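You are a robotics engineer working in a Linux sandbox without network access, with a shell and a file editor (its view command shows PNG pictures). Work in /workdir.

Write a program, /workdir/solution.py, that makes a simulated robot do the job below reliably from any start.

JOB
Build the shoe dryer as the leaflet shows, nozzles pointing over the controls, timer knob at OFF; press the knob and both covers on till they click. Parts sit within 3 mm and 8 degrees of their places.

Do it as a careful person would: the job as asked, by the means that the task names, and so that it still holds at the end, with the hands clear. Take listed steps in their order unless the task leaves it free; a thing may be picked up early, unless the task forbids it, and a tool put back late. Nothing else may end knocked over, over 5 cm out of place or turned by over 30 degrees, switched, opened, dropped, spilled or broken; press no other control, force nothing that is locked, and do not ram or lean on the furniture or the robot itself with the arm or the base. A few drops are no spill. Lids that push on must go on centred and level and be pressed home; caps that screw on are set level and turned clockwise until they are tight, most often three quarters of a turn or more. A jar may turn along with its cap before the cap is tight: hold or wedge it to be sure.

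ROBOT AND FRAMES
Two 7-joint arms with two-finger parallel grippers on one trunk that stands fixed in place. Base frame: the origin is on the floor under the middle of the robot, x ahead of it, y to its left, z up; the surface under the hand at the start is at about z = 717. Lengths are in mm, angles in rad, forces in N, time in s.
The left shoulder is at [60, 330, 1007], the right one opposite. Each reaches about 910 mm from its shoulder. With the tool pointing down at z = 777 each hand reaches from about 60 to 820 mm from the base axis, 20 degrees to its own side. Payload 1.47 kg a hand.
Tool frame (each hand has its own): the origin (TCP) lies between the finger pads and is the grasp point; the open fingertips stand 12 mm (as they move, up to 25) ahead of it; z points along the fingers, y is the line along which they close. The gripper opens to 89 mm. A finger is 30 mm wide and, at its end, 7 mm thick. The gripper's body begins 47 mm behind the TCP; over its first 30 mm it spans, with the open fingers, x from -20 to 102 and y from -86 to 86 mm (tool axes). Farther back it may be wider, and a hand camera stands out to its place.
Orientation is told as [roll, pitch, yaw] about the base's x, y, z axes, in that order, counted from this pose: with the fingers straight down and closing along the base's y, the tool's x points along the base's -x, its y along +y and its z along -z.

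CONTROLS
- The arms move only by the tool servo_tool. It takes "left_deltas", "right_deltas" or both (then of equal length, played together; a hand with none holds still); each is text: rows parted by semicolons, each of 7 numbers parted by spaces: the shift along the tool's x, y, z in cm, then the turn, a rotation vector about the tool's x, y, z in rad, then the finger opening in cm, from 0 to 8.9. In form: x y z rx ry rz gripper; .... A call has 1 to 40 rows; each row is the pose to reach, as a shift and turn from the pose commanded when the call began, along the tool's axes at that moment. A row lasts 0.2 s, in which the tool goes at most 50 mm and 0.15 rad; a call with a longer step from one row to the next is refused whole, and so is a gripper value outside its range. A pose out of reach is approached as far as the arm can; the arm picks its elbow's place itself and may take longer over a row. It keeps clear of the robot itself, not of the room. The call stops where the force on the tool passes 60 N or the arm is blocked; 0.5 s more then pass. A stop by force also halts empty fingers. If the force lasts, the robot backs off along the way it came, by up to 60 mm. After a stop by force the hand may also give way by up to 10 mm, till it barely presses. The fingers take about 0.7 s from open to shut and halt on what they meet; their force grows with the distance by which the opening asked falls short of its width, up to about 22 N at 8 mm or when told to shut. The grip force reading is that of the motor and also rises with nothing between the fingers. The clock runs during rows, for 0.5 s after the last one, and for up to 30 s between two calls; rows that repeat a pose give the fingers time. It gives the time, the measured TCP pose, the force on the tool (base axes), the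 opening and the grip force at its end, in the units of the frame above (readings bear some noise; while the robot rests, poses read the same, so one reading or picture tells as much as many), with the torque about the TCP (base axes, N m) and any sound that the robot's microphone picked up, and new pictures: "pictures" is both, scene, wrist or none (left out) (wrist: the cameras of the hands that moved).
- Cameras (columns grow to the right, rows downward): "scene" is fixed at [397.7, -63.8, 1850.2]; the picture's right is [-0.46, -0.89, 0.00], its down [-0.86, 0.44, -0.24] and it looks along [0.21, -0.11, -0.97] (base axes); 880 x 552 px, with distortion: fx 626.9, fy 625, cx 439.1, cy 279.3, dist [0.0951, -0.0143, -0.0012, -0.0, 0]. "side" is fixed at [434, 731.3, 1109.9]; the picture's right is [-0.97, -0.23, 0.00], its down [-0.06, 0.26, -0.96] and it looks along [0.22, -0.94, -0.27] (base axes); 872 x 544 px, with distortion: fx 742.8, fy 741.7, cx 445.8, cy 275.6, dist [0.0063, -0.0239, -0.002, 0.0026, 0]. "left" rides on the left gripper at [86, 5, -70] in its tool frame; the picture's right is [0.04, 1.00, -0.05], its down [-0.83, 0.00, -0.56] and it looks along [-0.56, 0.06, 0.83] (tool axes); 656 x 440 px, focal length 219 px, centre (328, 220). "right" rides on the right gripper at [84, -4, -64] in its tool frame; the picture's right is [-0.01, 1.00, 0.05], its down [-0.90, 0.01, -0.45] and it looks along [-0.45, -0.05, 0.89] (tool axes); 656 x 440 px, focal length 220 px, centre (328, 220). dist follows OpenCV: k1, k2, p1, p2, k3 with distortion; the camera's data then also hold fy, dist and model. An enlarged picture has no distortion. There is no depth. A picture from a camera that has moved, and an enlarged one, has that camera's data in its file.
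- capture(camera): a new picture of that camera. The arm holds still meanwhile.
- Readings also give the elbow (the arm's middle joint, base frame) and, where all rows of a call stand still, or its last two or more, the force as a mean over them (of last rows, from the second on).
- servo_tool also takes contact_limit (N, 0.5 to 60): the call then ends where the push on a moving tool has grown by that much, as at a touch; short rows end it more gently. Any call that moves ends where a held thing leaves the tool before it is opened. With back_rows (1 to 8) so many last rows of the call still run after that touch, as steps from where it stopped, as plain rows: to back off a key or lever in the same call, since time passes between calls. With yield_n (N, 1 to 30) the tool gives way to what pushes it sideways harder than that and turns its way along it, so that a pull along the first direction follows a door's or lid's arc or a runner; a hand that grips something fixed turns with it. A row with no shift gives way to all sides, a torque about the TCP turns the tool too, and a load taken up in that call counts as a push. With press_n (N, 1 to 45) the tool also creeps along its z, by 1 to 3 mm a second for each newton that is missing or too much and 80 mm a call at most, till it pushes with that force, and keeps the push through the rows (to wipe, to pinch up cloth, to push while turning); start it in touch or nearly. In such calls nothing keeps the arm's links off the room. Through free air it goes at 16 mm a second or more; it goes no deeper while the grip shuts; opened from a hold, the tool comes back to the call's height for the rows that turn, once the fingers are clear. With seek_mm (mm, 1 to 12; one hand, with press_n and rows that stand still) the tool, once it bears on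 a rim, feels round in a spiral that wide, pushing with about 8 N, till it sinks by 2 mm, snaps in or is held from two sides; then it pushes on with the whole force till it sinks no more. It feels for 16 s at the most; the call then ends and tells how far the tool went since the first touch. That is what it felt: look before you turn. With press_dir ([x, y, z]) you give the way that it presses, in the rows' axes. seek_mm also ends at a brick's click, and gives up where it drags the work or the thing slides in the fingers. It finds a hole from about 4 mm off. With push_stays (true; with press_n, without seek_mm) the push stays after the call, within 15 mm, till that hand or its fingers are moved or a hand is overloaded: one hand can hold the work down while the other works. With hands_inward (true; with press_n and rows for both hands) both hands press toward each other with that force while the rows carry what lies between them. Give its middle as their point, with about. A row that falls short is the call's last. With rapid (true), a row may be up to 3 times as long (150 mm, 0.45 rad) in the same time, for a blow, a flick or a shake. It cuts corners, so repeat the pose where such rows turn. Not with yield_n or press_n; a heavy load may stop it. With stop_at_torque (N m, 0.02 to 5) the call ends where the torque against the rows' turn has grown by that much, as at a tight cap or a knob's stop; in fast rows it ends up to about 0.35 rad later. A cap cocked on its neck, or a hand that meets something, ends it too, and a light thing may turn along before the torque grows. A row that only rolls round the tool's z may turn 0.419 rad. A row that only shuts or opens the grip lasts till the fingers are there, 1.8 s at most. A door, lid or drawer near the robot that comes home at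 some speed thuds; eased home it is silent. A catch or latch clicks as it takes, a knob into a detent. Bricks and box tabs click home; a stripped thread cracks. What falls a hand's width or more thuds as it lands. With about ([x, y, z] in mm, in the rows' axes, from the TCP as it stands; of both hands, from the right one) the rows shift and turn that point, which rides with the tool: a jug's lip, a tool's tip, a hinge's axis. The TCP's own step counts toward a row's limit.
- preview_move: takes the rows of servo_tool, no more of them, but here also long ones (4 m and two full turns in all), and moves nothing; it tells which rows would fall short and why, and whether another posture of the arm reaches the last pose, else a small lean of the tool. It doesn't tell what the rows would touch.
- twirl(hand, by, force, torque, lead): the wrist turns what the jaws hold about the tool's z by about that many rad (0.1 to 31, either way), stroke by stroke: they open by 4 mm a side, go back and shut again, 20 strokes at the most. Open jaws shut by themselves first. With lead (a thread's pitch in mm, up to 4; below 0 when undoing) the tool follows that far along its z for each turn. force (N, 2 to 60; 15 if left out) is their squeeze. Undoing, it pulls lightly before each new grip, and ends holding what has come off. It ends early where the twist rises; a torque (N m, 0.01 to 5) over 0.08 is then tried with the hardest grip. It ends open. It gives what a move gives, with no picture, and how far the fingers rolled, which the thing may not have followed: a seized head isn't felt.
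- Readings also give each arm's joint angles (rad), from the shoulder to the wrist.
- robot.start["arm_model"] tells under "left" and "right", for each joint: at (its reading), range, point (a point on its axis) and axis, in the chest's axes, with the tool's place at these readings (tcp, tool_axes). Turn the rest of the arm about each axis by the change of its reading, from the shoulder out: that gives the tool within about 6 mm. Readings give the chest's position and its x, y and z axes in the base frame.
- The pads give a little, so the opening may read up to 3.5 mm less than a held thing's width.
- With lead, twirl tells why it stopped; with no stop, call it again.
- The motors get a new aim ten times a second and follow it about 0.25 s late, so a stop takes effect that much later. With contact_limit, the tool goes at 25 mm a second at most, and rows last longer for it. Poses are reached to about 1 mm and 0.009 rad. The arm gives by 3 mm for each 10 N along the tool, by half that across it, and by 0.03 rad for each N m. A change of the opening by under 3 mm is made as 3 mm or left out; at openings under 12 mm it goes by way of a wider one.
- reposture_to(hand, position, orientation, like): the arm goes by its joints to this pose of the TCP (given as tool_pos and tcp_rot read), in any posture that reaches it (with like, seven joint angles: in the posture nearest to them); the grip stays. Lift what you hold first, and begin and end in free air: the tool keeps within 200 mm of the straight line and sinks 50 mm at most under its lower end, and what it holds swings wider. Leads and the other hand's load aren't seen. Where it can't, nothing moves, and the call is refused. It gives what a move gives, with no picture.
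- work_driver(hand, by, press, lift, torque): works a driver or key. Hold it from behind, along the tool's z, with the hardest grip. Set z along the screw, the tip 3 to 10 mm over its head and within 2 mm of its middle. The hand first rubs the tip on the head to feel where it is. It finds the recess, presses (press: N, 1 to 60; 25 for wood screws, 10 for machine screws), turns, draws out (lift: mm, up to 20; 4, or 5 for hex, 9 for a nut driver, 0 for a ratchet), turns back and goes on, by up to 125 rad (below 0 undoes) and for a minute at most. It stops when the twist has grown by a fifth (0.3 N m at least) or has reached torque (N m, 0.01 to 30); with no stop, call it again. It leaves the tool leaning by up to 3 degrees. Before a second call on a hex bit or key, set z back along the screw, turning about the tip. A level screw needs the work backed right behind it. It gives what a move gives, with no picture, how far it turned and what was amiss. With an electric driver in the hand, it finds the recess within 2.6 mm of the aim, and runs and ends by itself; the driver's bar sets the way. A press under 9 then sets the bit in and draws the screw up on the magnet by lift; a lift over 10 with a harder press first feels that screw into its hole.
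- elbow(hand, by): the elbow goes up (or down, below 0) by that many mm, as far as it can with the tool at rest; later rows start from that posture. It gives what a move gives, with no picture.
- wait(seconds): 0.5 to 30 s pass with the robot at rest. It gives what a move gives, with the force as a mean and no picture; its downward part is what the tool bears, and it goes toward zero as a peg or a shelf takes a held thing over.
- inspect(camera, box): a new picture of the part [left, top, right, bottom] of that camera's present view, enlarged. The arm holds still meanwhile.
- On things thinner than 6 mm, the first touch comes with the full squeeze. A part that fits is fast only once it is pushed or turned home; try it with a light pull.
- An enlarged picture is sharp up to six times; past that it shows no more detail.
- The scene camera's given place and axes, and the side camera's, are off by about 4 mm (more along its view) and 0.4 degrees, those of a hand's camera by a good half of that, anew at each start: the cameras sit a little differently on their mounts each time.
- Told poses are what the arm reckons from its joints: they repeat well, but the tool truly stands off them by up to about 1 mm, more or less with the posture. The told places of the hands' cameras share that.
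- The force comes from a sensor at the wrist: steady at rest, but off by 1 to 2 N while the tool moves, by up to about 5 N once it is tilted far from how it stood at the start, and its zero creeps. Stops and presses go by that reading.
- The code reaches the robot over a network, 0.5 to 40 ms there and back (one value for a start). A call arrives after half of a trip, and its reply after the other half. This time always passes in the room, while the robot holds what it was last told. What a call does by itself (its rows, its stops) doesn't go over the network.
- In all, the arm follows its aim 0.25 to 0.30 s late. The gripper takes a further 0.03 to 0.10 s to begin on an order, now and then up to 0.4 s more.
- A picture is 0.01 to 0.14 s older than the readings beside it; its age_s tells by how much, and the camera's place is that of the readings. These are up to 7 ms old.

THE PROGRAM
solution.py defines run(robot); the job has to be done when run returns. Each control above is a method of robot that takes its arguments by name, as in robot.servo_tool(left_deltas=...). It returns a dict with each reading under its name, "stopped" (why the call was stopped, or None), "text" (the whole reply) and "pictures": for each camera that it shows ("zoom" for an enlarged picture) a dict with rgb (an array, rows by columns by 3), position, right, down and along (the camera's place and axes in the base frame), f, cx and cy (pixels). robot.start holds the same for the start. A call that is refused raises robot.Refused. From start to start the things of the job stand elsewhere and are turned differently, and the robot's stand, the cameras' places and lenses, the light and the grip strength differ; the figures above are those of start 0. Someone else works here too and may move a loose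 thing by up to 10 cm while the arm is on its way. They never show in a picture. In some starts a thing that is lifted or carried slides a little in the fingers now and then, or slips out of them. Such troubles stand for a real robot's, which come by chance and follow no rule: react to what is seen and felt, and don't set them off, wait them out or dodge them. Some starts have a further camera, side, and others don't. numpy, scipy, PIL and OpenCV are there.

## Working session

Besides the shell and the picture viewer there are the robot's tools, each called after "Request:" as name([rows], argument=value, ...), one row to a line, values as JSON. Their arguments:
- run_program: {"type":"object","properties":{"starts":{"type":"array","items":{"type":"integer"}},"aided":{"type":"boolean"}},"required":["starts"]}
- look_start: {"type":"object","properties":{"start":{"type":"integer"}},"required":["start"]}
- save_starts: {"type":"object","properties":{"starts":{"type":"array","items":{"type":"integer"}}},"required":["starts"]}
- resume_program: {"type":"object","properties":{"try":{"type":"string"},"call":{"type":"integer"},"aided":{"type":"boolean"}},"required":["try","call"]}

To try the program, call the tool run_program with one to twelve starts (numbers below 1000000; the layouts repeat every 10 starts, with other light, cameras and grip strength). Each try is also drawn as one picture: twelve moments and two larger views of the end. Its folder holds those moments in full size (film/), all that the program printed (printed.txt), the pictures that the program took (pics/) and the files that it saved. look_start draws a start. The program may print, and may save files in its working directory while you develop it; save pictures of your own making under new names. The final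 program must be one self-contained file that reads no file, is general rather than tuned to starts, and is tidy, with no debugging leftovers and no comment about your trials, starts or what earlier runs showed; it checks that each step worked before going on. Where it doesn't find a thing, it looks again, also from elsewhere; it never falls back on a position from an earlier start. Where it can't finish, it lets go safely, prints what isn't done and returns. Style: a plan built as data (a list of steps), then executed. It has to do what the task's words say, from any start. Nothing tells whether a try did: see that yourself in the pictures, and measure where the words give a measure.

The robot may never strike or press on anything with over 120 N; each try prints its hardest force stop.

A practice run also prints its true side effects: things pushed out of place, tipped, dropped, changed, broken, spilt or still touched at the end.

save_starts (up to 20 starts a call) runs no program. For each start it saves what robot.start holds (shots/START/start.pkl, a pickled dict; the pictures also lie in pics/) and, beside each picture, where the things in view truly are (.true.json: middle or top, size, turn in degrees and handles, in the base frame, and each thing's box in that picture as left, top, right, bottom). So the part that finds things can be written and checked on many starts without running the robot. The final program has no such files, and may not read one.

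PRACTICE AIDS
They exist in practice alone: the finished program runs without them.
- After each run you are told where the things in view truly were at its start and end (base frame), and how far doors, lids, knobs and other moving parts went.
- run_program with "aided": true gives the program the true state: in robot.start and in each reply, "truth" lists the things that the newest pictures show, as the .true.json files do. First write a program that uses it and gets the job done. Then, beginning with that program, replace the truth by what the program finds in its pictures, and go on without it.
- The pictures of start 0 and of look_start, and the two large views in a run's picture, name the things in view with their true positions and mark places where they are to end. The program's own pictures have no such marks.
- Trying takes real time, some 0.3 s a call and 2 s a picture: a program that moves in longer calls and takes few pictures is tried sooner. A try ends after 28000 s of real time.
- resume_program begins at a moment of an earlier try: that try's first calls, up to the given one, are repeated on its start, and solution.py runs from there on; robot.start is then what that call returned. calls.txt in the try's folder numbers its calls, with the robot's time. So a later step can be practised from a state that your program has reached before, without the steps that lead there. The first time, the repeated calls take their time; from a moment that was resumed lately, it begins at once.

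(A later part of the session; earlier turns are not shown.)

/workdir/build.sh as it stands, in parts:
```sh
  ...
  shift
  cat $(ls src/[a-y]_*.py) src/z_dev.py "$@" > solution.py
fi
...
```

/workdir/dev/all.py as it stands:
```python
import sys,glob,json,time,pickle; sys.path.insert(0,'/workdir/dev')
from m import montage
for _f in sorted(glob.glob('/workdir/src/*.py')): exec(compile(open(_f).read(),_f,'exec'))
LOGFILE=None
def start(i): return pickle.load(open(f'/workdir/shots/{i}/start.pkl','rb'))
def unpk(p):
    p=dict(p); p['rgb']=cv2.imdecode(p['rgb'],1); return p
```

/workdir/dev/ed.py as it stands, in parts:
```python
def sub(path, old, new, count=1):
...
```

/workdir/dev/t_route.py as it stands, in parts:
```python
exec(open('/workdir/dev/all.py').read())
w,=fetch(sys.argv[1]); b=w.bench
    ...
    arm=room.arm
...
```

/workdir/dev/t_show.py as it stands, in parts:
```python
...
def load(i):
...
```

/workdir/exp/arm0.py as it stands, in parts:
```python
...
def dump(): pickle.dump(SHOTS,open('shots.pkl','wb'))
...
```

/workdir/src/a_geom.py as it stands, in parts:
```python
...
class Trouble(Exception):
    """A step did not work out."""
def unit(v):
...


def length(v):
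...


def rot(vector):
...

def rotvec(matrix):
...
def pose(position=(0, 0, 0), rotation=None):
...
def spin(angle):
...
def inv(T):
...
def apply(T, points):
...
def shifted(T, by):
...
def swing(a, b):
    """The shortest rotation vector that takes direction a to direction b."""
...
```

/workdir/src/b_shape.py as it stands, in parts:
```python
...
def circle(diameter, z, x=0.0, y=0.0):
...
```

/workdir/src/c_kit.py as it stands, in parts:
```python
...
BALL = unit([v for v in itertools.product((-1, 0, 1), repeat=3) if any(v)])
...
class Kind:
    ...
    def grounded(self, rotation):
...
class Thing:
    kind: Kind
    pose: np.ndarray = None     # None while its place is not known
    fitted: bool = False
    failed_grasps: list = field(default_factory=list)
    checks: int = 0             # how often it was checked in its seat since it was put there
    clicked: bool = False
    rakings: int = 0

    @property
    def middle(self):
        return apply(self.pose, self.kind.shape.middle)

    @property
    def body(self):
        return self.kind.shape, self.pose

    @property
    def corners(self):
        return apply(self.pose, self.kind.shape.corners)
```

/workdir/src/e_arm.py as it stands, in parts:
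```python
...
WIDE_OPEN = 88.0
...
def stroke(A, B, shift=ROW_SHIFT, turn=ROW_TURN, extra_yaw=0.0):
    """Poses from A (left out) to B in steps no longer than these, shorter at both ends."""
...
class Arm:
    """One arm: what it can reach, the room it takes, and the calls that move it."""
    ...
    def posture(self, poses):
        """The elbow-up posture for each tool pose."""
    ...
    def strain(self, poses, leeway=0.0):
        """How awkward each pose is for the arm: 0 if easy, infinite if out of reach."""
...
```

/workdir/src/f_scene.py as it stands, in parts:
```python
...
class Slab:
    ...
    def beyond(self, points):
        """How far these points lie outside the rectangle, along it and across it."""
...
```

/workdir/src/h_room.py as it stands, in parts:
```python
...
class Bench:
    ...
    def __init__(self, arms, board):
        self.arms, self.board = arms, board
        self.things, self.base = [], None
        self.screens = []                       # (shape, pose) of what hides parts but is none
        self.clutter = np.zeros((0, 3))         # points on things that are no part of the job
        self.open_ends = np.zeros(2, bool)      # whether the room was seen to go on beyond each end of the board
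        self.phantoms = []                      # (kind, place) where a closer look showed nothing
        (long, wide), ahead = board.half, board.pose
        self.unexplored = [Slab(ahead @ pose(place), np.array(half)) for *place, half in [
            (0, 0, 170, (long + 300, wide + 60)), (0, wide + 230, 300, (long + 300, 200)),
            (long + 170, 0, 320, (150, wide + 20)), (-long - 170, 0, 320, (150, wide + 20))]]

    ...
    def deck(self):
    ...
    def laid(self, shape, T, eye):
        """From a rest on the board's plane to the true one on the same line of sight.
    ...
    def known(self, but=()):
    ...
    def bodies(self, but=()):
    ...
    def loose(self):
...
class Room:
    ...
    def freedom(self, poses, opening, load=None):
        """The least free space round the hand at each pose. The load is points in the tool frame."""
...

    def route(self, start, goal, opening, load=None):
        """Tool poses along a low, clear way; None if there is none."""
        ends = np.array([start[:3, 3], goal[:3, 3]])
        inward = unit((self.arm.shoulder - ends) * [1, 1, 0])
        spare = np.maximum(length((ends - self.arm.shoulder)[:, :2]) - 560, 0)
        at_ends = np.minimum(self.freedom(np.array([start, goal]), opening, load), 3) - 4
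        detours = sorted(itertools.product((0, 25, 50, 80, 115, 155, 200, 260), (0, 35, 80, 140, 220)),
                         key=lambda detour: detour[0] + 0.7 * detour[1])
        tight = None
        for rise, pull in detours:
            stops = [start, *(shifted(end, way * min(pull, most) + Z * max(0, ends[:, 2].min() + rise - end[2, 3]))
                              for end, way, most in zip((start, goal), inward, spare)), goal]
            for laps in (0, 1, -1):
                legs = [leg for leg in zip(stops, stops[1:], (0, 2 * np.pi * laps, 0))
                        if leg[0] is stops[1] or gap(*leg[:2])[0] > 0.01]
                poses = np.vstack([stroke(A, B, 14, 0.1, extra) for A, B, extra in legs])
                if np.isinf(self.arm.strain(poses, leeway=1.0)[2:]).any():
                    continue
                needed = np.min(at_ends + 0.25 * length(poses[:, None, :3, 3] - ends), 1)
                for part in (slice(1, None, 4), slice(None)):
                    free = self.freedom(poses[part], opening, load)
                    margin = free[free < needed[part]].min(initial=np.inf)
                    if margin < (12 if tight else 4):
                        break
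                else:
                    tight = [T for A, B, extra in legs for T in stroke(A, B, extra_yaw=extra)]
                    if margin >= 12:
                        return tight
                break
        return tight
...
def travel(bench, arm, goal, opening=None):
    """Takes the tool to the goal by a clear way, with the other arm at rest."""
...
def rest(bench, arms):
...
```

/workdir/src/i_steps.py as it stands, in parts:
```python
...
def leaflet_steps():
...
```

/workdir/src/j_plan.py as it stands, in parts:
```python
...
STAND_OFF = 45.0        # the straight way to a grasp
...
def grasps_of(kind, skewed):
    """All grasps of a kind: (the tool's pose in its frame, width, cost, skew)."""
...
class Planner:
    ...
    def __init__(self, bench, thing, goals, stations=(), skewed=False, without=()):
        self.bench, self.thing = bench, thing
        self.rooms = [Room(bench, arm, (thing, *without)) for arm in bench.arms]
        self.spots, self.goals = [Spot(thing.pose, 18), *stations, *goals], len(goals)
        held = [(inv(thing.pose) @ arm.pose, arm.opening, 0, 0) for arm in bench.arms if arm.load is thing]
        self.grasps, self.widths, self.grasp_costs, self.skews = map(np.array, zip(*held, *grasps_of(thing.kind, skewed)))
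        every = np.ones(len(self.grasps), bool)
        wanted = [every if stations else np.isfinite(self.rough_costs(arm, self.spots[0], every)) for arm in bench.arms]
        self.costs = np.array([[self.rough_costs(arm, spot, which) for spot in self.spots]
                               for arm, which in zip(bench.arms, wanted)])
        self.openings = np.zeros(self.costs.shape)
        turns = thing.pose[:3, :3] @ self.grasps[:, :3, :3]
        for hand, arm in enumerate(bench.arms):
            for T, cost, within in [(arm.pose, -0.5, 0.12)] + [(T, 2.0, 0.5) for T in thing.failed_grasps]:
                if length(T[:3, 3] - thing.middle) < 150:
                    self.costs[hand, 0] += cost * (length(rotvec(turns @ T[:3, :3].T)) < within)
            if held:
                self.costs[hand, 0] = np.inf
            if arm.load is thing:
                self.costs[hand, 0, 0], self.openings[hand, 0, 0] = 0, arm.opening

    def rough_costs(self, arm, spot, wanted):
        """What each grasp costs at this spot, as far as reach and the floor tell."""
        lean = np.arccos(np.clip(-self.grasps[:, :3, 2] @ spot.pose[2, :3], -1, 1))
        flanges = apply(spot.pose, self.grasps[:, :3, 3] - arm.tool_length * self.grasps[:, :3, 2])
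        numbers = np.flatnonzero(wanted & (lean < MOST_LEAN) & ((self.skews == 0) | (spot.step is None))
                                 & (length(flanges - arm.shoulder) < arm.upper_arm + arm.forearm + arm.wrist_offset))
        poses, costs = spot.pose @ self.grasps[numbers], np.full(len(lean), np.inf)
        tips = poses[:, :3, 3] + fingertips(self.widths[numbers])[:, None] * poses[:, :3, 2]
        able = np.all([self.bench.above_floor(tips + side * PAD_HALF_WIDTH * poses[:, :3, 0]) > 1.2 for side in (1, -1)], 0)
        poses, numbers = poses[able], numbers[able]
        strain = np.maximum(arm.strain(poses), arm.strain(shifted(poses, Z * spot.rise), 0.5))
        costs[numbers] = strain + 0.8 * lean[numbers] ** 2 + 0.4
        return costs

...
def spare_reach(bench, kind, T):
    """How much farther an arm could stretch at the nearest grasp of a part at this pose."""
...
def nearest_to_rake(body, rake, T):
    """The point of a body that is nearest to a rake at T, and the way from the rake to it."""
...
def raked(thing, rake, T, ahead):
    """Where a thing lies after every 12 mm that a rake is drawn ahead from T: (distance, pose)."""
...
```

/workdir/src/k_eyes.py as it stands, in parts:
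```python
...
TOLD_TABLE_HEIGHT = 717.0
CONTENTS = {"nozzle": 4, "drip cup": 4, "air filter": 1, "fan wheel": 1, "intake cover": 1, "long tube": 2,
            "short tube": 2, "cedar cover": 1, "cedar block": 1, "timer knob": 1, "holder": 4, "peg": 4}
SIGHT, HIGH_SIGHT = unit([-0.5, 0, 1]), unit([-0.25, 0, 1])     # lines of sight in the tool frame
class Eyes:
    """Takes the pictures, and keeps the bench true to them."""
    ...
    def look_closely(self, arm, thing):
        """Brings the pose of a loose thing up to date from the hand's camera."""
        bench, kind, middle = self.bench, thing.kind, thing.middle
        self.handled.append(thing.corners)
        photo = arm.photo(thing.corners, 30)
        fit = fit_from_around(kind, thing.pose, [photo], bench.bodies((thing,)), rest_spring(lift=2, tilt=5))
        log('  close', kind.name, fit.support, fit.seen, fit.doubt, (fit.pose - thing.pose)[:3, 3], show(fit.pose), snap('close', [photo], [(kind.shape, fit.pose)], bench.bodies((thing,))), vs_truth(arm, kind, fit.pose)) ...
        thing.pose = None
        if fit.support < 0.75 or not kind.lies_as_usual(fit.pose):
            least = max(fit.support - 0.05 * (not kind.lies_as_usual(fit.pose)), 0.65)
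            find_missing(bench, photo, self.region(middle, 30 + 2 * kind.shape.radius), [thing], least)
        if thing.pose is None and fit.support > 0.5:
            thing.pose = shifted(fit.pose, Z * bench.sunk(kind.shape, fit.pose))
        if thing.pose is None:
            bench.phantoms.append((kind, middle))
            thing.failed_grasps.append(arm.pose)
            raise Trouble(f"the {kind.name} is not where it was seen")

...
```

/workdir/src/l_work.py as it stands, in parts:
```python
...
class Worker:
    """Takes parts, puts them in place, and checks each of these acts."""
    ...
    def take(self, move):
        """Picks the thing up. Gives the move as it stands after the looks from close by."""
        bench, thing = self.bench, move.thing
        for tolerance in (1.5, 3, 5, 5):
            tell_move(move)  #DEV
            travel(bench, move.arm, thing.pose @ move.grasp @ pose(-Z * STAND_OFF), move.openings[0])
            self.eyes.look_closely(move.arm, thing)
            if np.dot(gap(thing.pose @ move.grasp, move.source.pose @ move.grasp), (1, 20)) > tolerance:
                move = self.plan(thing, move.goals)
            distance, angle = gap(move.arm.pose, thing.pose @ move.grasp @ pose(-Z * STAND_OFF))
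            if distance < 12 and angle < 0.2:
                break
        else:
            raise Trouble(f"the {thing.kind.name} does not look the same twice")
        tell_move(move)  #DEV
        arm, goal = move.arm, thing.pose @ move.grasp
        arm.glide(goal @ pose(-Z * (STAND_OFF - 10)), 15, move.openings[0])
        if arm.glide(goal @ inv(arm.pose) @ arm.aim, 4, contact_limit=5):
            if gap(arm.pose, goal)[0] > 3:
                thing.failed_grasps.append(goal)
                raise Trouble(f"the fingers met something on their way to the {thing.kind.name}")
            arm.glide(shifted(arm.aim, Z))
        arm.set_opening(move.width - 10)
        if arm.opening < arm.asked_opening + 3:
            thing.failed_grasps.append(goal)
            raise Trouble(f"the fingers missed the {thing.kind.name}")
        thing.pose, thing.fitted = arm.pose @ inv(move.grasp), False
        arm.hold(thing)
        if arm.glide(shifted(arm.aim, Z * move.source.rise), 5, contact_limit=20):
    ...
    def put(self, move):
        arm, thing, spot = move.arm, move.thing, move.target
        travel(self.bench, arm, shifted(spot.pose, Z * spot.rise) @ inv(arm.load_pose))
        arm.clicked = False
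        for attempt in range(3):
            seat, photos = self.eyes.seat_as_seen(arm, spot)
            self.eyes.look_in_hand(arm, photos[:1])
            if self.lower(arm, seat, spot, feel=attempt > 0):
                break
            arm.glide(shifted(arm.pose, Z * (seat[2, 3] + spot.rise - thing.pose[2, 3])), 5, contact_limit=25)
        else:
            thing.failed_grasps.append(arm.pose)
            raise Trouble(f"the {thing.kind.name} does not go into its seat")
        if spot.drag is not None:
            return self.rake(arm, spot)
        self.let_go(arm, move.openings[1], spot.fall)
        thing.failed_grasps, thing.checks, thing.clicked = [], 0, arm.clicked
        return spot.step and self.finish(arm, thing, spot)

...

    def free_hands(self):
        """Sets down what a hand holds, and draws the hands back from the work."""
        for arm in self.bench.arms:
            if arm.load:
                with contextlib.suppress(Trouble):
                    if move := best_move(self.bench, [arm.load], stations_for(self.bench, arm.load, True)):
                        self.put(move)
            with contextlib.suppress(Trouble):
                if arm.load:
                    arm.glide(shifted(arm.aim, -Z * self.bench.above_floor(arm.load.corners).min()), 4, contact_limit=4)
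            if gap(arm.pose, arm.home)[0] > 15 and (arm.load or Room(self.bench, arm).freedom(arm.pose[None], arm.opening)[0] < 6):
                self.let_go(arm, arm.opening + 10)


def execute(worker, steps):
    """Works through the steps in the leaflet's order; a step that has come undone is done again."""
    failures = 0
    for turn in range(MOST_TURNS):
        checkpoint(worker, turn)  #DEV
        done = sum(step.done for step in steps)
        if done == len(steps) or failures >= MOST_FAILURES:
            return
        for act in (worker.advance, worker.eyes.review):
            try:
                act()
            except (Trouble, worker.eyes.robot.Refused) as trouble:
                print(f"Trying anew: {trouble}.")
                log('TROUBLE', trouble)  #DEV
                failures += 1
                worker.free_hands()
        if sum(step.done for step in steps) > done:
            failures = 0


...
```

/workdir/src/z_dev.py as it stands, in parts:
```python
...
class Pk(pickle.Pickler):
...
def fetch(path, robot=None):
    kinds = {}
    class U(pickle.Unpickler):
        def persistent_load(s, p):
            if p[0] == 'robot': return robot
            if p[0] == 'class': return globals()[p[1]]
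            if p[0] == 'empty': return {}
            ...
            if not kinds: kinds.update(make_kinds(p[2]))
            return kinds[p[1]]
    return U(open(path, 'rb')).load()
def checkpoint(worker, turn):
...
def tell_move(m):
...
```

View /workdir/v/a.png

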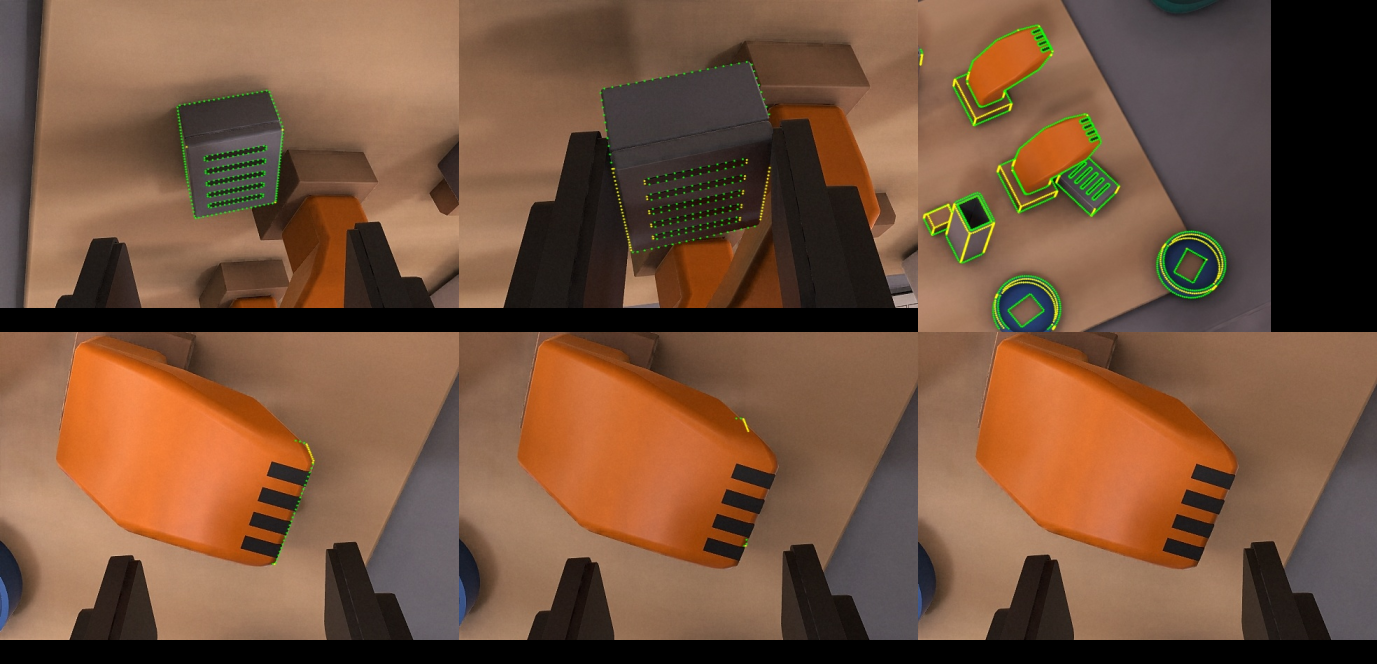

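```bash
cd /workdir && python3 - <<'E'
exec(open('/workdir/dev/ed.py').read())
sub('src/h_room.py','''    def route(self, start, goal, opening, load=None):
        """Tool poses along a low, clear way; None if there is none."""
''','''    def route(self, start, goal, opening, load=None):
        """Tool poses along a clear way; None if there is none."""
        if way := self.hop(start, goal, opening, load):
            return way
        out, into = (self.way_out(T, opening, load) for T in (start, goal))
        for stops in ([out, into], [out, self.arm.home, into]):
            hops = [self.hop(A, B, opening, load) for A, B in itertools.pairwise(stops)]
            if all(hops):
                return [*stroke(start, out, 10), *itertools.chain(*hops), *stroke(into, goal, 10)]
        return None

    def way_out(self, T, opening, load):
        """The roomiest pose close by that is reached on a straight way which gets no tighter."""
        shifts = np.vstack([BALL, -T[:3, 2]])[:, None] * np.arange(0, 81, 5)[:, None]
        poses = shifted(np.tile(T, (shifts[..., 0].size, 1, 1)), shifts.reshape(-1, 3))
        free = np.where(np.isfinite(self.arm.strain(poses, 1.5)), self.freedom(poses, opening, load), -99).reshape(len(shifts), -1)
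        reached = np.cumprod(free > min(free[0, 0], 5) - 0.7, 1)
        return poses[np.argmax(99 * reached + free + 0.05 * shifts[..., 2] - 0.01 * length(shifts))]

    def hop(self, start, goal, opening, load):
        """Tool poses along a low, clear way that goes up, across and down; None if there is none."""
''')
sub('src/h_room.py','''        (long, wide), ahead''','''        self.mishaps = []                       # tool poses of the moves that failed since the last step was done
        (long, wide), ahead''')
sub('src/c_kit.py','''    failed_grasps: list = field(default_factory=list)
''','')
sub('src/j_plan.py','''            for T, cost, within in [(arm.pose, -0.5, 0.12)] + [(T, 2.0, 0.5) for T in thing.failed_grasps]:
                if length(T[:3, 3] - thing.middle) < 150:
                    self.costs[hand, 0] += cost * (length(rotvec(turns @ T[:3, :3].T)) < within)
''','''            if length(arm.pose[:3, 3] - thing.middle) < 150:
                self.costs[hand, 0] -= 0.5 * (length(rotvec(turns @ arm.pose[:3, :3].T)) < 0.12)
''')
sub('src/j_plan.py','''        strain = np.maximum(arm.strain(poses), arm.strain(shifted(poses, Z * spot.rise), 0.5))
        costs[numbers] = strain + 0.8 * lean[numbers] ** 2 + 0.4
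''','''        strains = [arm.strain(poses), arm.strain(shifted(poses, Z * spot.rise), 0.5), arm.strain(poses @ pose(-Z * STAND_OFF), 0.5)]
        costs[numbers] = np.max(strains, 0) + 0.8 * lean[numbers] ** 2 + 0.4
        for T in self.bench.mishaps:
            costs[numbers] += 3 * ((length((poses - T)[:, :3, 3]) < 60) & (np.sum(poses[:, :3, :3] * T[:3, :3], (1, 2)) > 2.75))
''')
sub('src/k_eyes.py','''            thing.failed_grasps.append(arm.pose)
''','')
sub('src/k_eyes.py','''        thing.pose = None
        if fit.support < 0.75 or''','''        if fit.seen < 2.5 * kind.shape.radius:
            return
        thing.pose = None
        if fit.support < 0.75 or''')
s=open('src/l_work.py').read()
s=s.replace('''                thing.failed_grasps.append(goal)
''','').replace('''            thing.failed_grasps.append(goal)
''','').replace('''            thing.failed_grasps.append(arm.pose)
''','').replace("thing.failed_grasps, thing.checks, thing.clicked = [], 0, arm.clicked","thing.checks, thing.clicked, self.trying = 0, arm.clicked, []")
open('src/l_work.py','w').write(s)
sub('src/l_work.py','''instead
''','''instead
        self.trying = []        # the tool poses of the move that is under way
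''')
sub('src/l_work.py','''            tell_move(move)  #DEV
            travel(''','''            tell_move(move)  #DEV
            self.trying = [thing.pose @ move.grasp]
            travel(''')
sub('src/l_work.py','''        travel(self.bench, arm, shifted(spot.pose, Z * spot.rise) @ inv(arm.load_pose))
''','''        self.trying.append(spot.pose @ inv(arm.load_pose))
        travel(self.bench, arm, shifted(self.trying[-1], Z * spot.rise))
''')
sub('src/l_work.py','''    def free_hands(self):
        """Sets down what a hand holds, and draws the hands back from the work."""
''','''    def recover(self):
        """Notes the move that failed, sets down what a hand holds, and draws the hands back from the work."""
        self.bench.mishaps, self.trying = self.bench.mishaps + self.trying, []
''')
sub('src/l_work.py','worker.free_hands()','worker.recover()')
sub('src/l_work.py','''> done:
            failures = 0''','''> done:
            failures, worker.bench.mishaps = 0, []''')
sub('src/z_dev.py','''    return U(open(path, 'rb')).load()''','''    r = U(open(path, 'rb')).load()
    if isinstance(r[0], Worker): r[0].__dict__.setdefault('trying', []); r[0].bench.__dict__.setdefault('mishaps', [])
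    return r''')
E
grep -n failed_grasps src/*; for a in 37/ck/0902 47/ck/0796 20/ck/0270; do python3 dev/t_route.py runs/021_start$a.pkl | grep -E "MOVE|route|end"; done; grep -h "  close " runs/0[12][1-7]_start*/log.txt | sed -E 's/^ *[0-9]+ +close //; s/ \[.*//' | awk '{n=NF; k=$1; if(n==5)k=$1"_"$2; print k, $(n-1), $(n-2)}' | sort -k1,1 -k2,2n | awk '{c[$1]++; if(c[$1]<=7) s[$1]=s[$1]" "int($2)"/"$3} END{for(k in s) print k, c[k], s[k]}'
```

```text
   0 MOVE nozzle right cost 9.69 lean 11>50 w 39.81 open [56. 56.] tips [  0.  -15.2  56.5] from [ 638.7 -124.1  743.8] yaw 147.4 tilt 61.2 to holder [ 447.4 -597.2  735.6] yaw -32.4 tilt 0.1 short 0.00
route True
  slack [318. 310. 295. 272. 244. 211. 174. 135.  93.  49.   4.] bend [1.5 1.4 1.3 1.2 1.2 1.1 1.2 1.2 1.2 1.3 1.6] twist [0.  0.  0.  0.  0.1 0.1 0.1 0.1 0.1 0.1 0.1]
ends [14. 14.] [ 0. inf]
route True
  slack [ 13.  40.  65.  89. 112. 133. 152. 170. 184. 196. 204.] bend [1.5 1.4 1.4 1.3 1.3 1.3 1.3 1.3 1.3 1.3 1.3] twist [0.1 0.2 0.2 0.3 0.3 0.4 0.5 0.6 0.7 0.8 0.9]
ends [14.   10.71] [0.65 0.58]
   0 end 
   1 MOVE nozzle right cost 7.46 lean 10>50 w 39.70 open [56. 56.] tips [  0.  -31.8  60.6] from [ 466.  -688.8  743.3] yaw 47.1 tilt 60.7 to holder [ 447.3 -597.1  736.8] yaw -32.4 tilt 0.1 short 0.00
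route True
  slack [318. 319. 311. 295. 273. 245. 212. 175. 135.  92.  47.] bend [1.5 1.4 1.3 1.2 1.2 1.1 1.1 1.1 1.2 1.2 1.3] twist [0. 0. 0. 0. 0. 0. 0. 0. 0. 0. 0.]
ends [14. 14.] [0. 0.]
route True
  slack [ 58.  79. 100. 119. 137. 153. 167. 179. 191. 200. 209.] bend [1.3 1.2 1.1 1.1 1.1 1.  1.1 1.1 1.1 1.2 1.2] twist [0.  0.1 0.2 0.3 0.4 0.5 0.6 0.7 0.8 0.8 0.9]
ends [14.   10.74] [0.   0.56]
   1 end 
   3 MOVE cedar cover right cost 9.39 lean 22>22 w 29.80 open [51. 51.] tips [-4.1  0.3 13.7] from [ 548.8 -533.5  726.5] yaw 6.4 tilt 0.2 to board [601.9  -8.3 726.3] yaw 76.9 tilt 0.0 short 0.00
route True
  slack [318. 330. 338. 341. 339. 332. 321. 305. 285. 262. 236.] bend [1.5 1.4 1.2 1.1 1.  0.9 0.8 0.7 0.7 0.7 0.7] twist [0.  0.  0.1 0.1 0.2 0.2 0.3 0.4 0.5 0.6 0.6]
ends [14. 14.] [0. 0.]
route True
  slack [232. 242. 247. 247. 241. 229. 213. 192. 167. 139. 108.] bend [0.6 0.6 0.6 0.6 0.6 0.7 0.7 0.7 0.8 0.9 0.9] twist [0.7 0.6 0.6 0.6 0.5 0.5 0.5 0.5 0.5 0.5 0.5]
ends [ 1.15 14.  ] [0.02 0.  ]
   4 end 
long_tube 43  192/0.86 202/0.67 202/0.70 263/0.94 269/0.88 270/0.93 270/0.92
cedar_block 26  86/0.97 115/0.97 117/0.95 118/0.96 119/0.95 121/0.95 121/0.96
fan_wheel 23  447/0.85 469/0.84 472/0.82 474/0.85 479/0.88 482/0.26 482/0.93
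timer_knob 26  124/0.97 136/0.87 137/0.95 137/0.89 137/0.89 137/0.93 139/0.89
air_filter 27  216/0.86 255/0.94 255/0.97 255/0.93 255/0.01 255/0.87 256/0.89
short_tube 76  195/0.14 195/0.78 202/0.47 202/0.51 202/0.52 202/0.54 206/0.48
intake_cover 20  720/0.96 817/0.96 857/0.97 860/0.98 860/0.95 863/0.95 893/0.97
drip_cup 108  273/0.93 305/0.94 307/0.94 312/0.93 325/0.91 325/0.96 326/0.95
nozzle 177  130/0.91 155/0.90 158/0.87 162/0.93 164/0.95 198/0.80 199/0.80
cedar_cover 43  1/0.98 1/0.99 3/0.98 11/0.46 12/0.60 27/0.50 50/0.86
```

```bash
cd /workdir && sed -i 's/if fit.seen < 2.5 \* kind.shape.radius:/if fit.seen < 70:/' src/k_eyes.py && python3 - <<'E'
import json,glob,collections
c=collections.Counter()
for s in range(20):
    t=json.load(open(glob.glob(f'/workdir/shots/{s}/pics/*scene.true.json')[0]))
    for x in (t['things'] if isinstance(t,dict) else t):
        if 'tilt' in x: c[x['name'],int(round(x['tilt']/30)*30)]+=1
print(sorted(c.items()))
E
cat > dev/mock.py <<'E'
exec(open('/workdir/dev/all.py').read())
import io
RUNS=['021_start20','021_start21','021_start12','021_start23','021_start24','017_start25','017_start26','021_start37','017_start28','017_start29']
VERB='v' in sys.argv
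_log=log
def log(*a):
    if VERB and a[0] in ('MOVE','TROUBLE','FITTED','!'): _log(*a)
def checkpoint(w,turn):
    S['turns']=turn
    if time.process_time()-S['t0']>900: raise Trouble('slow')
S={}
class Bot:
    class Refused(Exception): pass
def scatter(b,thing,dice,dist,newrest):
    for _ in range(60):
        k=thing.kind; T=thing.pose
        if newrest:
            n=k.name
            i=dice.choice([1,1,1,1,2,3]) if n=='nozzle' else dice.choice([0]*5+[1,2]) if n in('short tube','cedar block') else dice.choice([0]*14+[1,2]) if n=='long tube' else dice.choice([0]*S['odd']+[1]) if S['odd'] else 0
            T=spin(dice.uniform(0,6.3))@k.rests[i]
        else: T=k.grounded(T[:3,:3])
        a=dice.uniform(0,6.3); at=thing.middle+dist*dice.uniform(.3,1)*rot(Z*a)[:,0]; at[2]=b.board.z
        T=pose(at)@T
        if b.board.beyond(at).max()>15 or b.deck.beyond(apply(T,k.shape.cloud)).max(1).min()<3: continue
        T=b.laid(k.shape,T,at+Z*1e5); pts=apply(T,k.shape.cloud)
        o=np.vstack([apply(P,s.cloud) for s,P in b.bodies((thing,))]+[b.clutter])
        if cKDTree(o[:,:2]).query(pts[:,:2])[0].min()>3: thing.pose=T; return True
def follow(self,poses,opening=None,**o):
    b=S['b']
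    if opening is not None: self.asked_opening=self.opening=float(np.clip(opening,0,WIDE_OPEN))
    if S.get('grip') and opening is not None and opening<S['grip']: self.opening=opening+10
    poses=np.array(poses)
    if not np.isfinite(self.strain(poses,1.6)).all(): S['notes'].append('strain'); log('!','strain',sys._getframe(2).f_code.co_name,{k:v.round(2)[-1] for k,v in self.posture(poses).items() if v.ndim==1})
    self.aim=self.pose=poses[-1]; self.force=np.zeros(3)
    if 'press_n' in o: self.clicked=True
    if self.load: self.load.pose=self.pose@self.load_pose
Arm.follow=follow; Arm.straighten=lambda s:None
def review(self): rest(self.bench,self.arms)
def look_closely(self,arm,thing):
    if S['dice'].random()<0.06 and not S.get('inlook') and thing.kind.name not in('long tube',) and not (thing.kind.name=='nozzle' and thing.pose[2,2]>.8) and S['b'].deck.beyond(thing.middle).max()>0: scatter(self.bench,thing,S['dice'],100,False)
def misfit(self,arm,thing,spot): thing.pose=spot.end; return 0,0,0
Eyes.review=review; Eyes.look_closely=look_closely; Eyes.look_in_hand=lambda *a:None; Eyes.seat_as_seen=lambda s,a,spot:(spot.pose,[]); Eyes.misfit=misfit
_take,_put,_rake,_plan=Worker.take,Worker.put,Worker.rake,Worker.plan
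def take(self,m):
    S['grip']=m.width
    try: return _take(self,m)
    finally: S['grip']=None
def plan(self,*a):
    m=_plan(self,*a)
    if S['grip']: S['grip']=m.width
    return m
def put(self,m):
    _put(self,m); t,spot=m.thing,m.target; S['cost']=max(S['cost'],m.cost)
    if spot.drag is None:
        t.pose=spot.end
        if spot.fall is not None:
            h=t.kind.rests[1 if t.kind.name=='nozzle' else 0]; R=rot(swing(t.pose[:3,:3]@h[2,:3],Z))@t.pose[:3,:3]
            t.pose=pose([*(t.middle+10*spot.fall)[:2],self.bench.board.z])@t.kind.grounded(R); S['notes'].append('tip')
def rake(self,arm,spot):
    far=min((t for t in self.bench.loose() if t is not arm.load),key=lambda t:length(nearest_to_rake(t.body,arm.load.kind,spot.pose)[1]))
    far.pose=[P for d,P in raked(far,arm.load.kind,spot.pose,unit(spot.drag)) if d<length(spot.drag)+1][-1]; S['notes'].append('rake')
    _rake(self,arm,spot)
Worker.take,Worker.put,Worker.rake,Worker.plan=take,put,rake,plan
def plot(b,name):
    im=np.full((480,900,3),255,np.uint8)
    def dots(p,col):
        for q in p: cv2.circle(im,(int(450-(q[1]-b.board.pose[1,3])*.8),int(240-(q[0]-b.board.pose[0,3])*.8)),0,col,-1)
    for p,q in itertools.combinations(b.board.corners(),2): dots(np.linspace(p,q,300),(0,160,200))
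    dots(b.clutter,(0,200,0))
    for t in b.known(): dots(apply(t.pose,t.kind.shape.cloud),(0,0,255) if t in b.loose() else (90,90,90))
    cv2.imwrite(name,im)
for seed in eval(sys.argv[1]):
    w,=fetch(sorted(glob.glob('/workdir/runs/%s/ck/0*.pkl'%RUNS[seed%10]))[0],Bot); b=w.bench; w.steps=leaflet_steps(); w=Worker(w.eyes,w.steps)
    dice=np.random.default_rng(seed); grasps_of.cache_clear()
    S.update(b=b,dice=dice,notes=[],cost=0,grip=None,t0=time.process_time(),odd=25 if 'odd' in sys.argv else 0)
    for t in b.loose():
        if t.pose is None: t.pose=b.board.pose@pose([300,-100,0]); scatter(b,t,dice,100,True)
    for t in b.loose():
        if dice.random()<0.4: scatter(b,t,dice,80,True)
    out=io.StringIO()
    with contextlib.redirect_stdout(sys.stdout if VERB else out), contextlib.suppress(Trouble): execute(w,w.steps)
    import collections
    left=[s.part for s in w.steps if not s.done]
    print(seed,'FAIL '+left[0] if left else 'ok','turns',S['turns'],'cpu %d'%(time.process_time()-S['t0']),'cost %d'%S['cost'],dict(collections.Counter(S['notes']+[l[13:] for l in out.getvalue().splitlines()])),flush=True)
    if left:
        plot(b,'/workdir/v/mock%d.png'%seed)
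        print('    ',[(t.middle.round().tolist(),round(float(t.pose[2,2]),1),int(spare_reach(b,t.kind,t.pose))) for t in b.loose() if t.kind.name==left[0]],flush=True)
        w.eyes.robot=None
        for a in b.arms: a.robot=None
        Pk(open('/workdir/v/mock%d.pkl'%seed,'wb')).dump((w,))
E
export OMP_NUM_THREADS=1 OPENBLAS_NUM_THREADS=1; timeout 560 python3 dev/mock.py "range(0,40,2)" > v/m0.txt 2>&1 & timeout 560 python3 dev/mock.py "range(1,40,2)" > v/m1.txt 2>&1; wait; cat v/m0.txt v/m1.txt | cut -c1-260
```

```text
[(('air filter', 0), 16), (('air filter', 30), 4), (('cedar block', 0), 18), (('cedar block', 30), 2), (('drip cup', 0), 80), (('fan wheel', 0), 18), (('fan wheel', 30), 2), (('intake cover', 0), 20), (('long air tube', 0), 40), (('short air tube', 0), 36), (('short air tube', 90), 4), (('toe nozzle', 0), 18), (('toe nozzle', 60), 55), (('toe nozzle', 90), 7)]
0 ok turns 24 cpu 25 cost 12 {'no drip cup could be found and taken.': 1}
2 ok turns 28 cpu 29 cost 11 {'rake': 1}
4 ok turns 30 cpu 63 cost 14 {'tip': 1, 'no nozzle could be found and taken.': 1}
6 ok turns 25 cpu 28 cost 16 {}
8 ok turns 24 cpu 18 cost 9 {}
10 ok turns 28 cpu 63 cost 14 {'rake': 1, 'tip': 1, 'no drip cup could be found and taken.': 2, 'the drip cup cannot be put in place as it lies.': 1, 'no nozzle could be found and taken.': 1}
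12 ok turns 31 cpu 233 cost 14 {'tip': 2, 'no nozzle could be found and taken.': 3}
14 ok turns 30 cpu 49 cost 22 {}
16 ok turns 24 cpu 22 cost 13 {}
1 ok turns 25 cpu 106 cost 12 {'tip': 1, 'no nozzle could be found and taken.': 2}
3 ok turns 26 cpu 88 cost 12 {'tip': 1, 'no nozzle could be found and taken.': 2}
5 ok turns 30 cpu 280 cost 14 {'tip': 2, 'no nozzle could be found and taken.': 2}
```

```bash
cd /workdir && export OMP_NUM_THREADS=1 OPENBLAS_NUM_THREADS=1; (python3 dev/mock.py "[7,9,11,13,15]+list(range(17,60))" > v/m0.txt 2>&1 & python3 dev/mock.py "range(60,110)" > v/m1.txt 2>&1; wait; cat v/m0.txt v/m1.txt | grep -vE "ok.*\{\}" | sed 's/ could be found and taken.//g' | cut -c1-220)
```

```text
Still running in the background as job /tmp/bash_jobs.1000/30204992789d (pid 9398).
```

```bash
cd /workdir && cat src/g_search.py
```

```text
# ======================================================================================
# Finding parts in a picture
# ======================================================================================

EDGE_DIRECTIONS = 8
CELL = 1.5      # grid of the search


class Palette:
    """Tells the kit's colours apart for one camera, judged by the white base and the wooden board."""

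    def __init__(self, photos, deck, board):
        def usual(points):
            pixels = [(photo, photo.project(points[photo.open_to(points)]).astype(int)) for photo in photos]
            return np.median(np.vstack([photo.rgb[at[:, 1], at[:, 0]] for photo, at in pixels]), 0)

        spread = np.array(list(itertools.product(np.linspace(-0.9, 0.9, 40), np.linspace(-0.9, 0.9, 20), [0])))
        bare = apply(board.pose, spread * [*board.half, 0])
        self.white = usual(apply(deck.pose, spread * [*deck.half, 0]))
        self.wood = hues(usual(bare[deck.beyond(bare).max(1) > 25]), self.white)

    def masks(self, rgb):
        red, blue, light = hues(rgb, self.white)
        warmth = (red - blue) / (self.wood[0] - self.wood[1])
        masks = {"red": red > self.wood[0] + 0.2, "blue": blue - red > 0.5, "green": (red < -0.1) & (blue < -0.06)}
        dull = ~np.any(list(masks.values()), 0)
        plain = dull & (warmth < 0.5)
        return masks | {"wood": (warmth > 0.5) & (red < self.wood[0] + 0.3), "grey": plain, "white": plain & (light > -0.25),
                        "black": dull & (light < self.wood[2] - np.where(plain, 0.2, 0.5))}


def from_above(photo, region, grain):
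    """The picture as the same camera would take it looking straight down on this level region."""
    flat = copy.copy(photo)
    flat.pose = pose(photo.eye, region.pose[:3, :3] * [1, -1, -1])
    flat.f = (photo.eye[2] - region.z) / grain
    flat.size = 2 * np.ceil(region.half / grain).astype(int)
    flat.centre = flat.size / 2 - flat.local(region.pose[:3, 3])[:2] / grain
    before, after = (np.array([[v.f, 0, v.centre[0]], [0, v.f, v.centre[1]], [0, 0, 1]]) for v in (photo, flat))
    warp = after @ flat.pose[:3, :3].T @ photo.pose[:3, :3] @ inv(before)
    flat.rgb = cv2.warpPerspective(photo.rgb, warp, tuple(flat.size), borderMode=cv2.BORDER_REPLICATE)
    flat._blurred = {}
    return flat


def silhouette(view, shape, T):
    mask = np.zeros(view.size[::-1], np.uint8)
    triangles = apply(T, shape.triangles)
    for triangle in np.clip(view.project(triangles[(view.local(triangles)[..., 2] > 1).any(1)]), -2e4, 2e4):
        cv2.fillConvexPoly(mask, triangle.round().astype(np.int32), 1)
    return mask.astype(bool)


def credit(bench, kind, fit, photo):
    """How far a find is to be believed: by its edges, its colour, how much of it shows, and earlier looks."""
    points = apply(fit.pose, kind.shape.skin[::2])
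    showing = photo.open_to(points, bench.bodies())
    if kind.colour in ("grey", "black"):
        backdrops = [thing.body for thing in bench.known() if thing.kind.colour in ("grey", "black")]
        showing &= photo.open_to(2 * points - photo.eye, backdrops)
    if not showing.any():
        return 0.0
    at = photo.project(points[showing]).round().astype(int)
    coloured = photo.palette.masks(photo.blurred(0.8)[at[:, 1], at[:, 0]])[kind.colour].mean()
    refuted = sum(kind is other and length(points.mean(0) - place) < 20 for other, place in bench.phantoms)
    edges = fit.support - 0.5 * max(fit.support - fit.weakest - 0.12, 0)
    return (edges * min(1, coloured + 0.3) * min(1, showing.mean() + (0.35 if kind.grips else 0.7))
            - 0.08 * refuted - 0.05 * (not kind.lies_as_usual(fit.pose)))


def overlap(body, other):
    """The share of one body's skin that lies on or in the other."""
    (shape, T), (other_shape, other_T) = body, other
    into = inv(other_T) @ T
    if length(apply(into, shape.middle) - other_shape.middle) > shape.radius + other_shape.radius:
        return 0.0
    points = apply(into, shape.skin[::3])
    distance, nearest = cKDTree(other_shape.skin).query(points, k=3)
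    depth = np.sum((other_shape.skin[nearest] - points[:, None]) * other_shape.skin_normals[nearest], 2)
    alike = np.sum(shape.skin_normals[::3] @ into[:3, :3].T * other_shape.skin_normals[nearest[:, 0]], 1) > 0.5
    return np.mean((depth.min(1) > 1.5) | (alike & (distance[:, 0] < 4)))


class Search:
    """Tries a kind's outlines all over a region of one picture."""

    def __init__(self, bench, photo, region):
        self.bench, self.region = bench, region
        fine = from_above(photo, region, CELL / 2)
        self.view = from_above(photo, region, CELL)
        self.view.centre, self.view.size = fine.centre / 2, fine.size // 2
        image = fine.blurred(0.8)
        masks = photo.palette.masks(image)
        hidden = ~photo.shows(photo.project(fine.on_level(np.indices(fine.size).T, region.z)))
        hidden |= ~fine.rgb.any(2)
        for screen in photo.screens + bench.screens:
            hidden |= silhouette(fine, *screen)
        for thing in bench.known():
            hidden |= silhouette(fine, *thing.body) & masks[thing.kind.colour]
        hidden = cv2.dilate(hidden.astype(np.uint8), disc(5)).astype(bool)
        tones = np.log(image + 18) @ OPPONENT.T
        dx, dy = (cv2.Sobel(tones, -1, *order, scale=0.2) for order in ((1, 0), (0, 1)))
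        angles = np.arange(EDGE_DIRECTIONS) * np.pi / EDGE_DIRECTIONS
        rises = [length(dy * np.float32(np.cos(a)) - dx * np.float32(np.sin(a))) for a in angles]
        self.edges = []
        for k, rise in enumerate(rises):
            strength = np.maximum(rise - 1.5 * rises[k - EDGE_DIRECTIONS // 2], 0) * ~hidden
            clearness = cv2.GaussianBlur(cv2.dilate(strength ** 2 / (strength ** 2 + 0.05 ** 2), disc(5)), (0, 0), 1)
            self.edges.append(clearness[::2, ::2])
        self.edges, self.hidden = np.array(self.edges), hidden[::2, ::2]
        self.masks = {colour: (mask & ~hidden)[::2, ::2].astype(np.float32) for colour, mask in masks.items()}

    def guesses(self, kind, rests):
        """Poses at which the kind may lie, the likeliest first."""
        shape, view, coloured = kind.shape, self.view, self.masks[kind.colour]
        layers = np.maximum([*(self.edges - 0.4 * self.edges.mean(0)), coloured], 0.45 * self.hidden).astype(np.float32)
        layers, span = np.pad(layers, ((0, 0), (0, 80), (0, 80))), int(1.6 * shape.radius / CELL)
        lively = self.edges.max(0) * cv2.dilate(coloured, disc(3))
        cells = pixels_of(cv2.blur(lively, (span, span)) > min(0.05, 1.7 / span))
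        spots = view.on_level(cells, self.region.z)
        found = []
        for rest in rests:
            height = apply(rest, shape.corners)[:, 2].max()
            patch = np.clip(7 * (view.eye[2] - self.region.z) / height, 25, 160)
            patches = np.unique(np.floor(spots[:, :2] / patch), axis=0, return_inverse=True)[1].ravel()
            for number in np.unique(patches):
                here, middle = cells[patches == number], spots[patches == number].mean(0)
                for yaw in self.yaws(kind, rest):
                    T = pose(middle) @ spin(yaw) @ rest
                    scores = self.scores(layers, shape, T, here - view.project(middle))
                    for _ in range(2):
                        best = scores.argmax()
                        found.append((scores[best], shifted(T, view.on_level(here[best], self.region.z) - middle)))
                        scores = scores * (length(here - here[best]) > 25 / CELL)
        guesses, nearby = [], pixels_of(disc(9)) - 4
        for score, T in sorted(found, key=lambda item: -item[0])[:300]:
            T = self.bench.laid(shape, T, view.eye)
            rivals = [other for other in guesses if length(apply(other, shape.middle) - apply(T, shape.middle)) < 18]
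            if score > 0.3 and len(rivals) < 3 and all(gap(T, other)[1] > 0.4 for other in rivals):
                guesses.append(T)
                middle = apply(T, shape.middle)
                best = nearby[self.scores(layers, shape, T, nearby).argmax()]
                yield shifted(T, view.on_level(view.project(middle) + best, middle[2]) - middle)

    def yaws(self, kind, rest):
        upright = abs(rest[2, 2]) > 0.99
        period = 2 * np.pi / (kind.turns if upright or "tube" in kind.name else 1)
        if not kind.grips:
            return heading(self.bench.board.pose[:, 0]) + np.array([0, np.pi / 2])
        reach = length(apply(rest, kind.shape.corners)[:, :2]).max()
        return np.linspace(0, period, int(np.ceil(period / max(6 / reach, 0.15) - 0.3)), endpoint=False)

    def scores(self, layers, shape, T, shifts):
        index, trust = shape.lines_seen(apply(inv(T), self.view.eye))
        index = index[np.searchsorted(np.cumsum(trust), np.linspace(0, 0.999, 70) * trust.sum())]
        points = apply(T, np.vstack([shape.points[index], shape.skin[:30]]))
        pixels = self.view.project(points)
        along = self.view.project(points[:70] + shape.tangents[index] @ T[:3, :3].T) - pixels[:70]
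        layer = np.r_[np.round(heading(along.T) * EDGE_DIRECTIONS / np.pi) % EDGE_DIRECTIONS, [EDGE_DIRECTIONS] * 30]
        steps = np.array([1, layers.shape[2]])
        offsets = np.round(pixels + shifts[0]) @ steps + layer * layers[0].size
        values = layers.take(offsets.astype(int)[:, None] + (np.round(shifts - shifts[0]) @ steps).astype(int), mode="clip")
        return values[:70].mean(0) * np.minimum(values[70:].mean(0) + 0.2, 1)


def rest_spring(shift=8.0, lift=4.0, tilt=10.0, yaw=20.0):
    return spring((shift, shift, lift), (tilt, tilt, yaw))


def fit_part(kind, T, photos, others, stiffness=None, reaches=(4, 3, 2, 1.5, 1, 0.7)):
    """Fits a part in these photos; a round one is also turned till its slot or mark fits."""
    shape, stiffness = kind.shape, rest_spring() if stiffness is None else stiffness
    crops = [crop for photo in photos if (crop := photo.crop(apply(T, shape.corners), 12 + 2 * reaches[0], 0.2))]
    others = [(s, P) for s, P in others if length(apply(P, s.middle) - T[:3, 3]) < s.radius + 200]
    fit = fit_shape(shape, T, crops, stiffness, others, reaches)
    if kind.is_round and kind.turns < 24 and fit.support < 0.9:
        turns = np.arange(0, 2 * np.pi / kind.turns, min(0.2, 1.3 / kind.turns))
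        supports = [marks_support(shape, fit.pose @ spin(angle), crops, others) for angle in turns]
        if max(supports) > supports[0] + 5:
            best = fit.pose @ spin(turns[np.argmax(supports)])
            fit = max(fit, fit_shape(shape, best, crops, stiffness, others, (2, 1.5, 1, 0.7)), key=lambda f: f.support)
    return fit


def marks_support(shape, T, photos, others):
    """How much length of those lines of a round part that move as it turns lies on edges."""
    moving = np.abs(np.sum(unit(shape.points * [1, 1, 0]) * shape.tangents, 1)) > 0.2
    lines = [photo.lines_of(shape, T, others) for photo in photos]
    fit = edge_support(shape, T, photos, [(index[moving[index]], trust[moving[index]]) for index, trust in lines], 1.2)
    return fit.support * fit.seen * (fit.seen > 15)


def fit_from_around(kind, T, photos, others, stiffness):
    """Like fit_part, but also from starts a little aside, as one edge is easily taken for the next."""
    best = Fit(T, -1.0)
    for offset in sorted(itertools.product((0, 3.5, -3.5), (0, 3.5, -3.5), [0]), key=length):
        if best.support < 0.85:
            fit = fit_part(kind, shifted(T, offset), photos, others, stiffness)
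            best = fit if fit.support > best.support + 0.02 else best
    return best


def fit_at_rest(bench, kind, T, photo, but=(), fitter=fit_part):
    """One camera tells height and tilt poorly, so those of T are kept unless others fit clearly better."""
    others = bench.bodies(but)
    fit = fitter(kind, T, [photo], others, rest_spring(lift=0.2, tilt=0.3, yaw=20 if kind.grips else 1))
    if kind.grips and fit.support < 0.88:
        free = fit_part(kind, T, [photo], others)
        if free.support > fit.support + 0.05:
            sight = photo.eye - free.pose[:3, 3]
            fit, fit.pose = free, shifted(free.pose, sight * bench.sunk(kind.shape, free.pose) / sight[2])
    return fit


def find_missing(bench, photo, region, things, least=0.0):
    """Looks in this region of the photo for those of the things whose place is not known."""
    search = None
    kinds = list(dict.fromkeys(thing.kind for thing in things))
    for unusual, kind in itertools.product((False, True), kinds):
        missing = [thing for thing in things if thing.kind is kind and thing.pose is None]
        if not missing:
            continue
        search = search or Search(bench, photo, region)
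        guesses = (T for T in search.guesses(kind, kind.rests[:None if unusual else len(kind.usual)])
                   if bench.has_room_for(kind, T))
        fits = [fit_at_rest(bench, kind, T, photo) for T in itertools.islice(guesses, 4 * len(missing) + 4)]
        if unusual:
            fits += [fit_at_rest(bench, kind, fit.pose, photo, fitter=fit_from_around) for fit in fits
                     if credit(bench, kind, fit, photo) > 0.4]
        credits = [credit(bench, kind, fit, photo) for fit in fits]
        enough = max(least, 0.7 if not unusual else 0.55 if kind.grips else 0.63)
        for belief, fit in sorted(zip(credits, fits), key=lambda pair: (0.45 - pair[0]) * np.sqrt(pair[1].seen)):
            if belief > 0.45 and bench.has_room_for(kind, fit.pose) and (unusual or not missing or belief < 0.75): log('     found', kind.name, unusual, len(missing), belief, fit.support, fit.seen, show(fit.pose))  #DEV
            if missing and belief > enough and bench.has_room_for(kind, fit.pose):
                missing.pop().pose, search = fit.pose, None
```

```bash
cd /workdir; sleep 570; cat v/m0.txt v/m1.txt | grep -vE "ok.*\{\}" | sed 's/ could be found and taken.//g' | cut -c1-220; cat v/m0.txt v/m1.txt | wc -l
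```

```text
7 ok turns 32 cpu 112 cost 131 {'rake': 3, 'tip': 1, 'no nozzle': 3}
9 ok turns 31 cpu 211 cost 134 {'tip': 2, 'rake': 1, 'no nozzle': 4}
11 ok turns 31 cpu 666 cost 12 {'tip': 3, 'no nozzle': 4}
15 ok turns 31 cpu 292 cost 14 {'tip': 2, 'no cedar block': 1, 'no nozzle': 2}
17 ok turns 24 cpu 31 cost 13 {'rake': 1}
18 ok turns 29 cpu 283 cost 12 {'tip': 2, 'no nozzle': 3}
60 ok turns 27 cpu 31 cost 12 {'rake': 1, 'no drip cup': 1}
61 ok turns 31 cpu 334 cost 12 {'tip': 2, 'no nozzle': 3}
62 ok turns 28 cpu 26 cost 11 {'rake': 1}
64 ok turns 33 cpu 147 cost 25 {'rake': 1, 'tip': 1, 'no nozzle': 1}
65 ok turns 30 cpu 123 cost 14 {'rake': 1, 'tip': 1, 'no nozzle': 1}
66 ok turns 25 cpu 67 cost 99 {'rake': 1, 'tip': 1, 'no nozzle': 1}
68 ok turns 25 cpu 39 cost 9 {'tip': 1, 'no nozzle': 1}
69 ok turns 30 cpu 123 cost 134 {'rake': 1, 'tip': 1, 'no nozzle': 3}
72 ok turns 33 cpu 66 cost 12 {'rake': 1, 'tip': 1, 'no nozzle': 1}
73 ok turns 27 cpu 196 cost 11 {'tip': 2, 'no nozzle': 2}
74 ok turns 28 cpu 66 cost 14 {'tip': 1, 'no nozzle': 1}
77 ok turns 26 cpu 151 cost 12 {'rake': 1, 'tip': 2, 'no nozzle': 3}
78 ok turns 24 cpu 46 cost 9 {'tip': 1, 'no nozzle': 1}
26
```

```bash
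cd /workdir; sleep 575; cat v/m0.txt v/m1.txt | wc -l
```

```text
40
```

```bash
cd /workdir; sleep 575; cat v/m0.txt v/m1.txt | wc -l
```

```text
49
```

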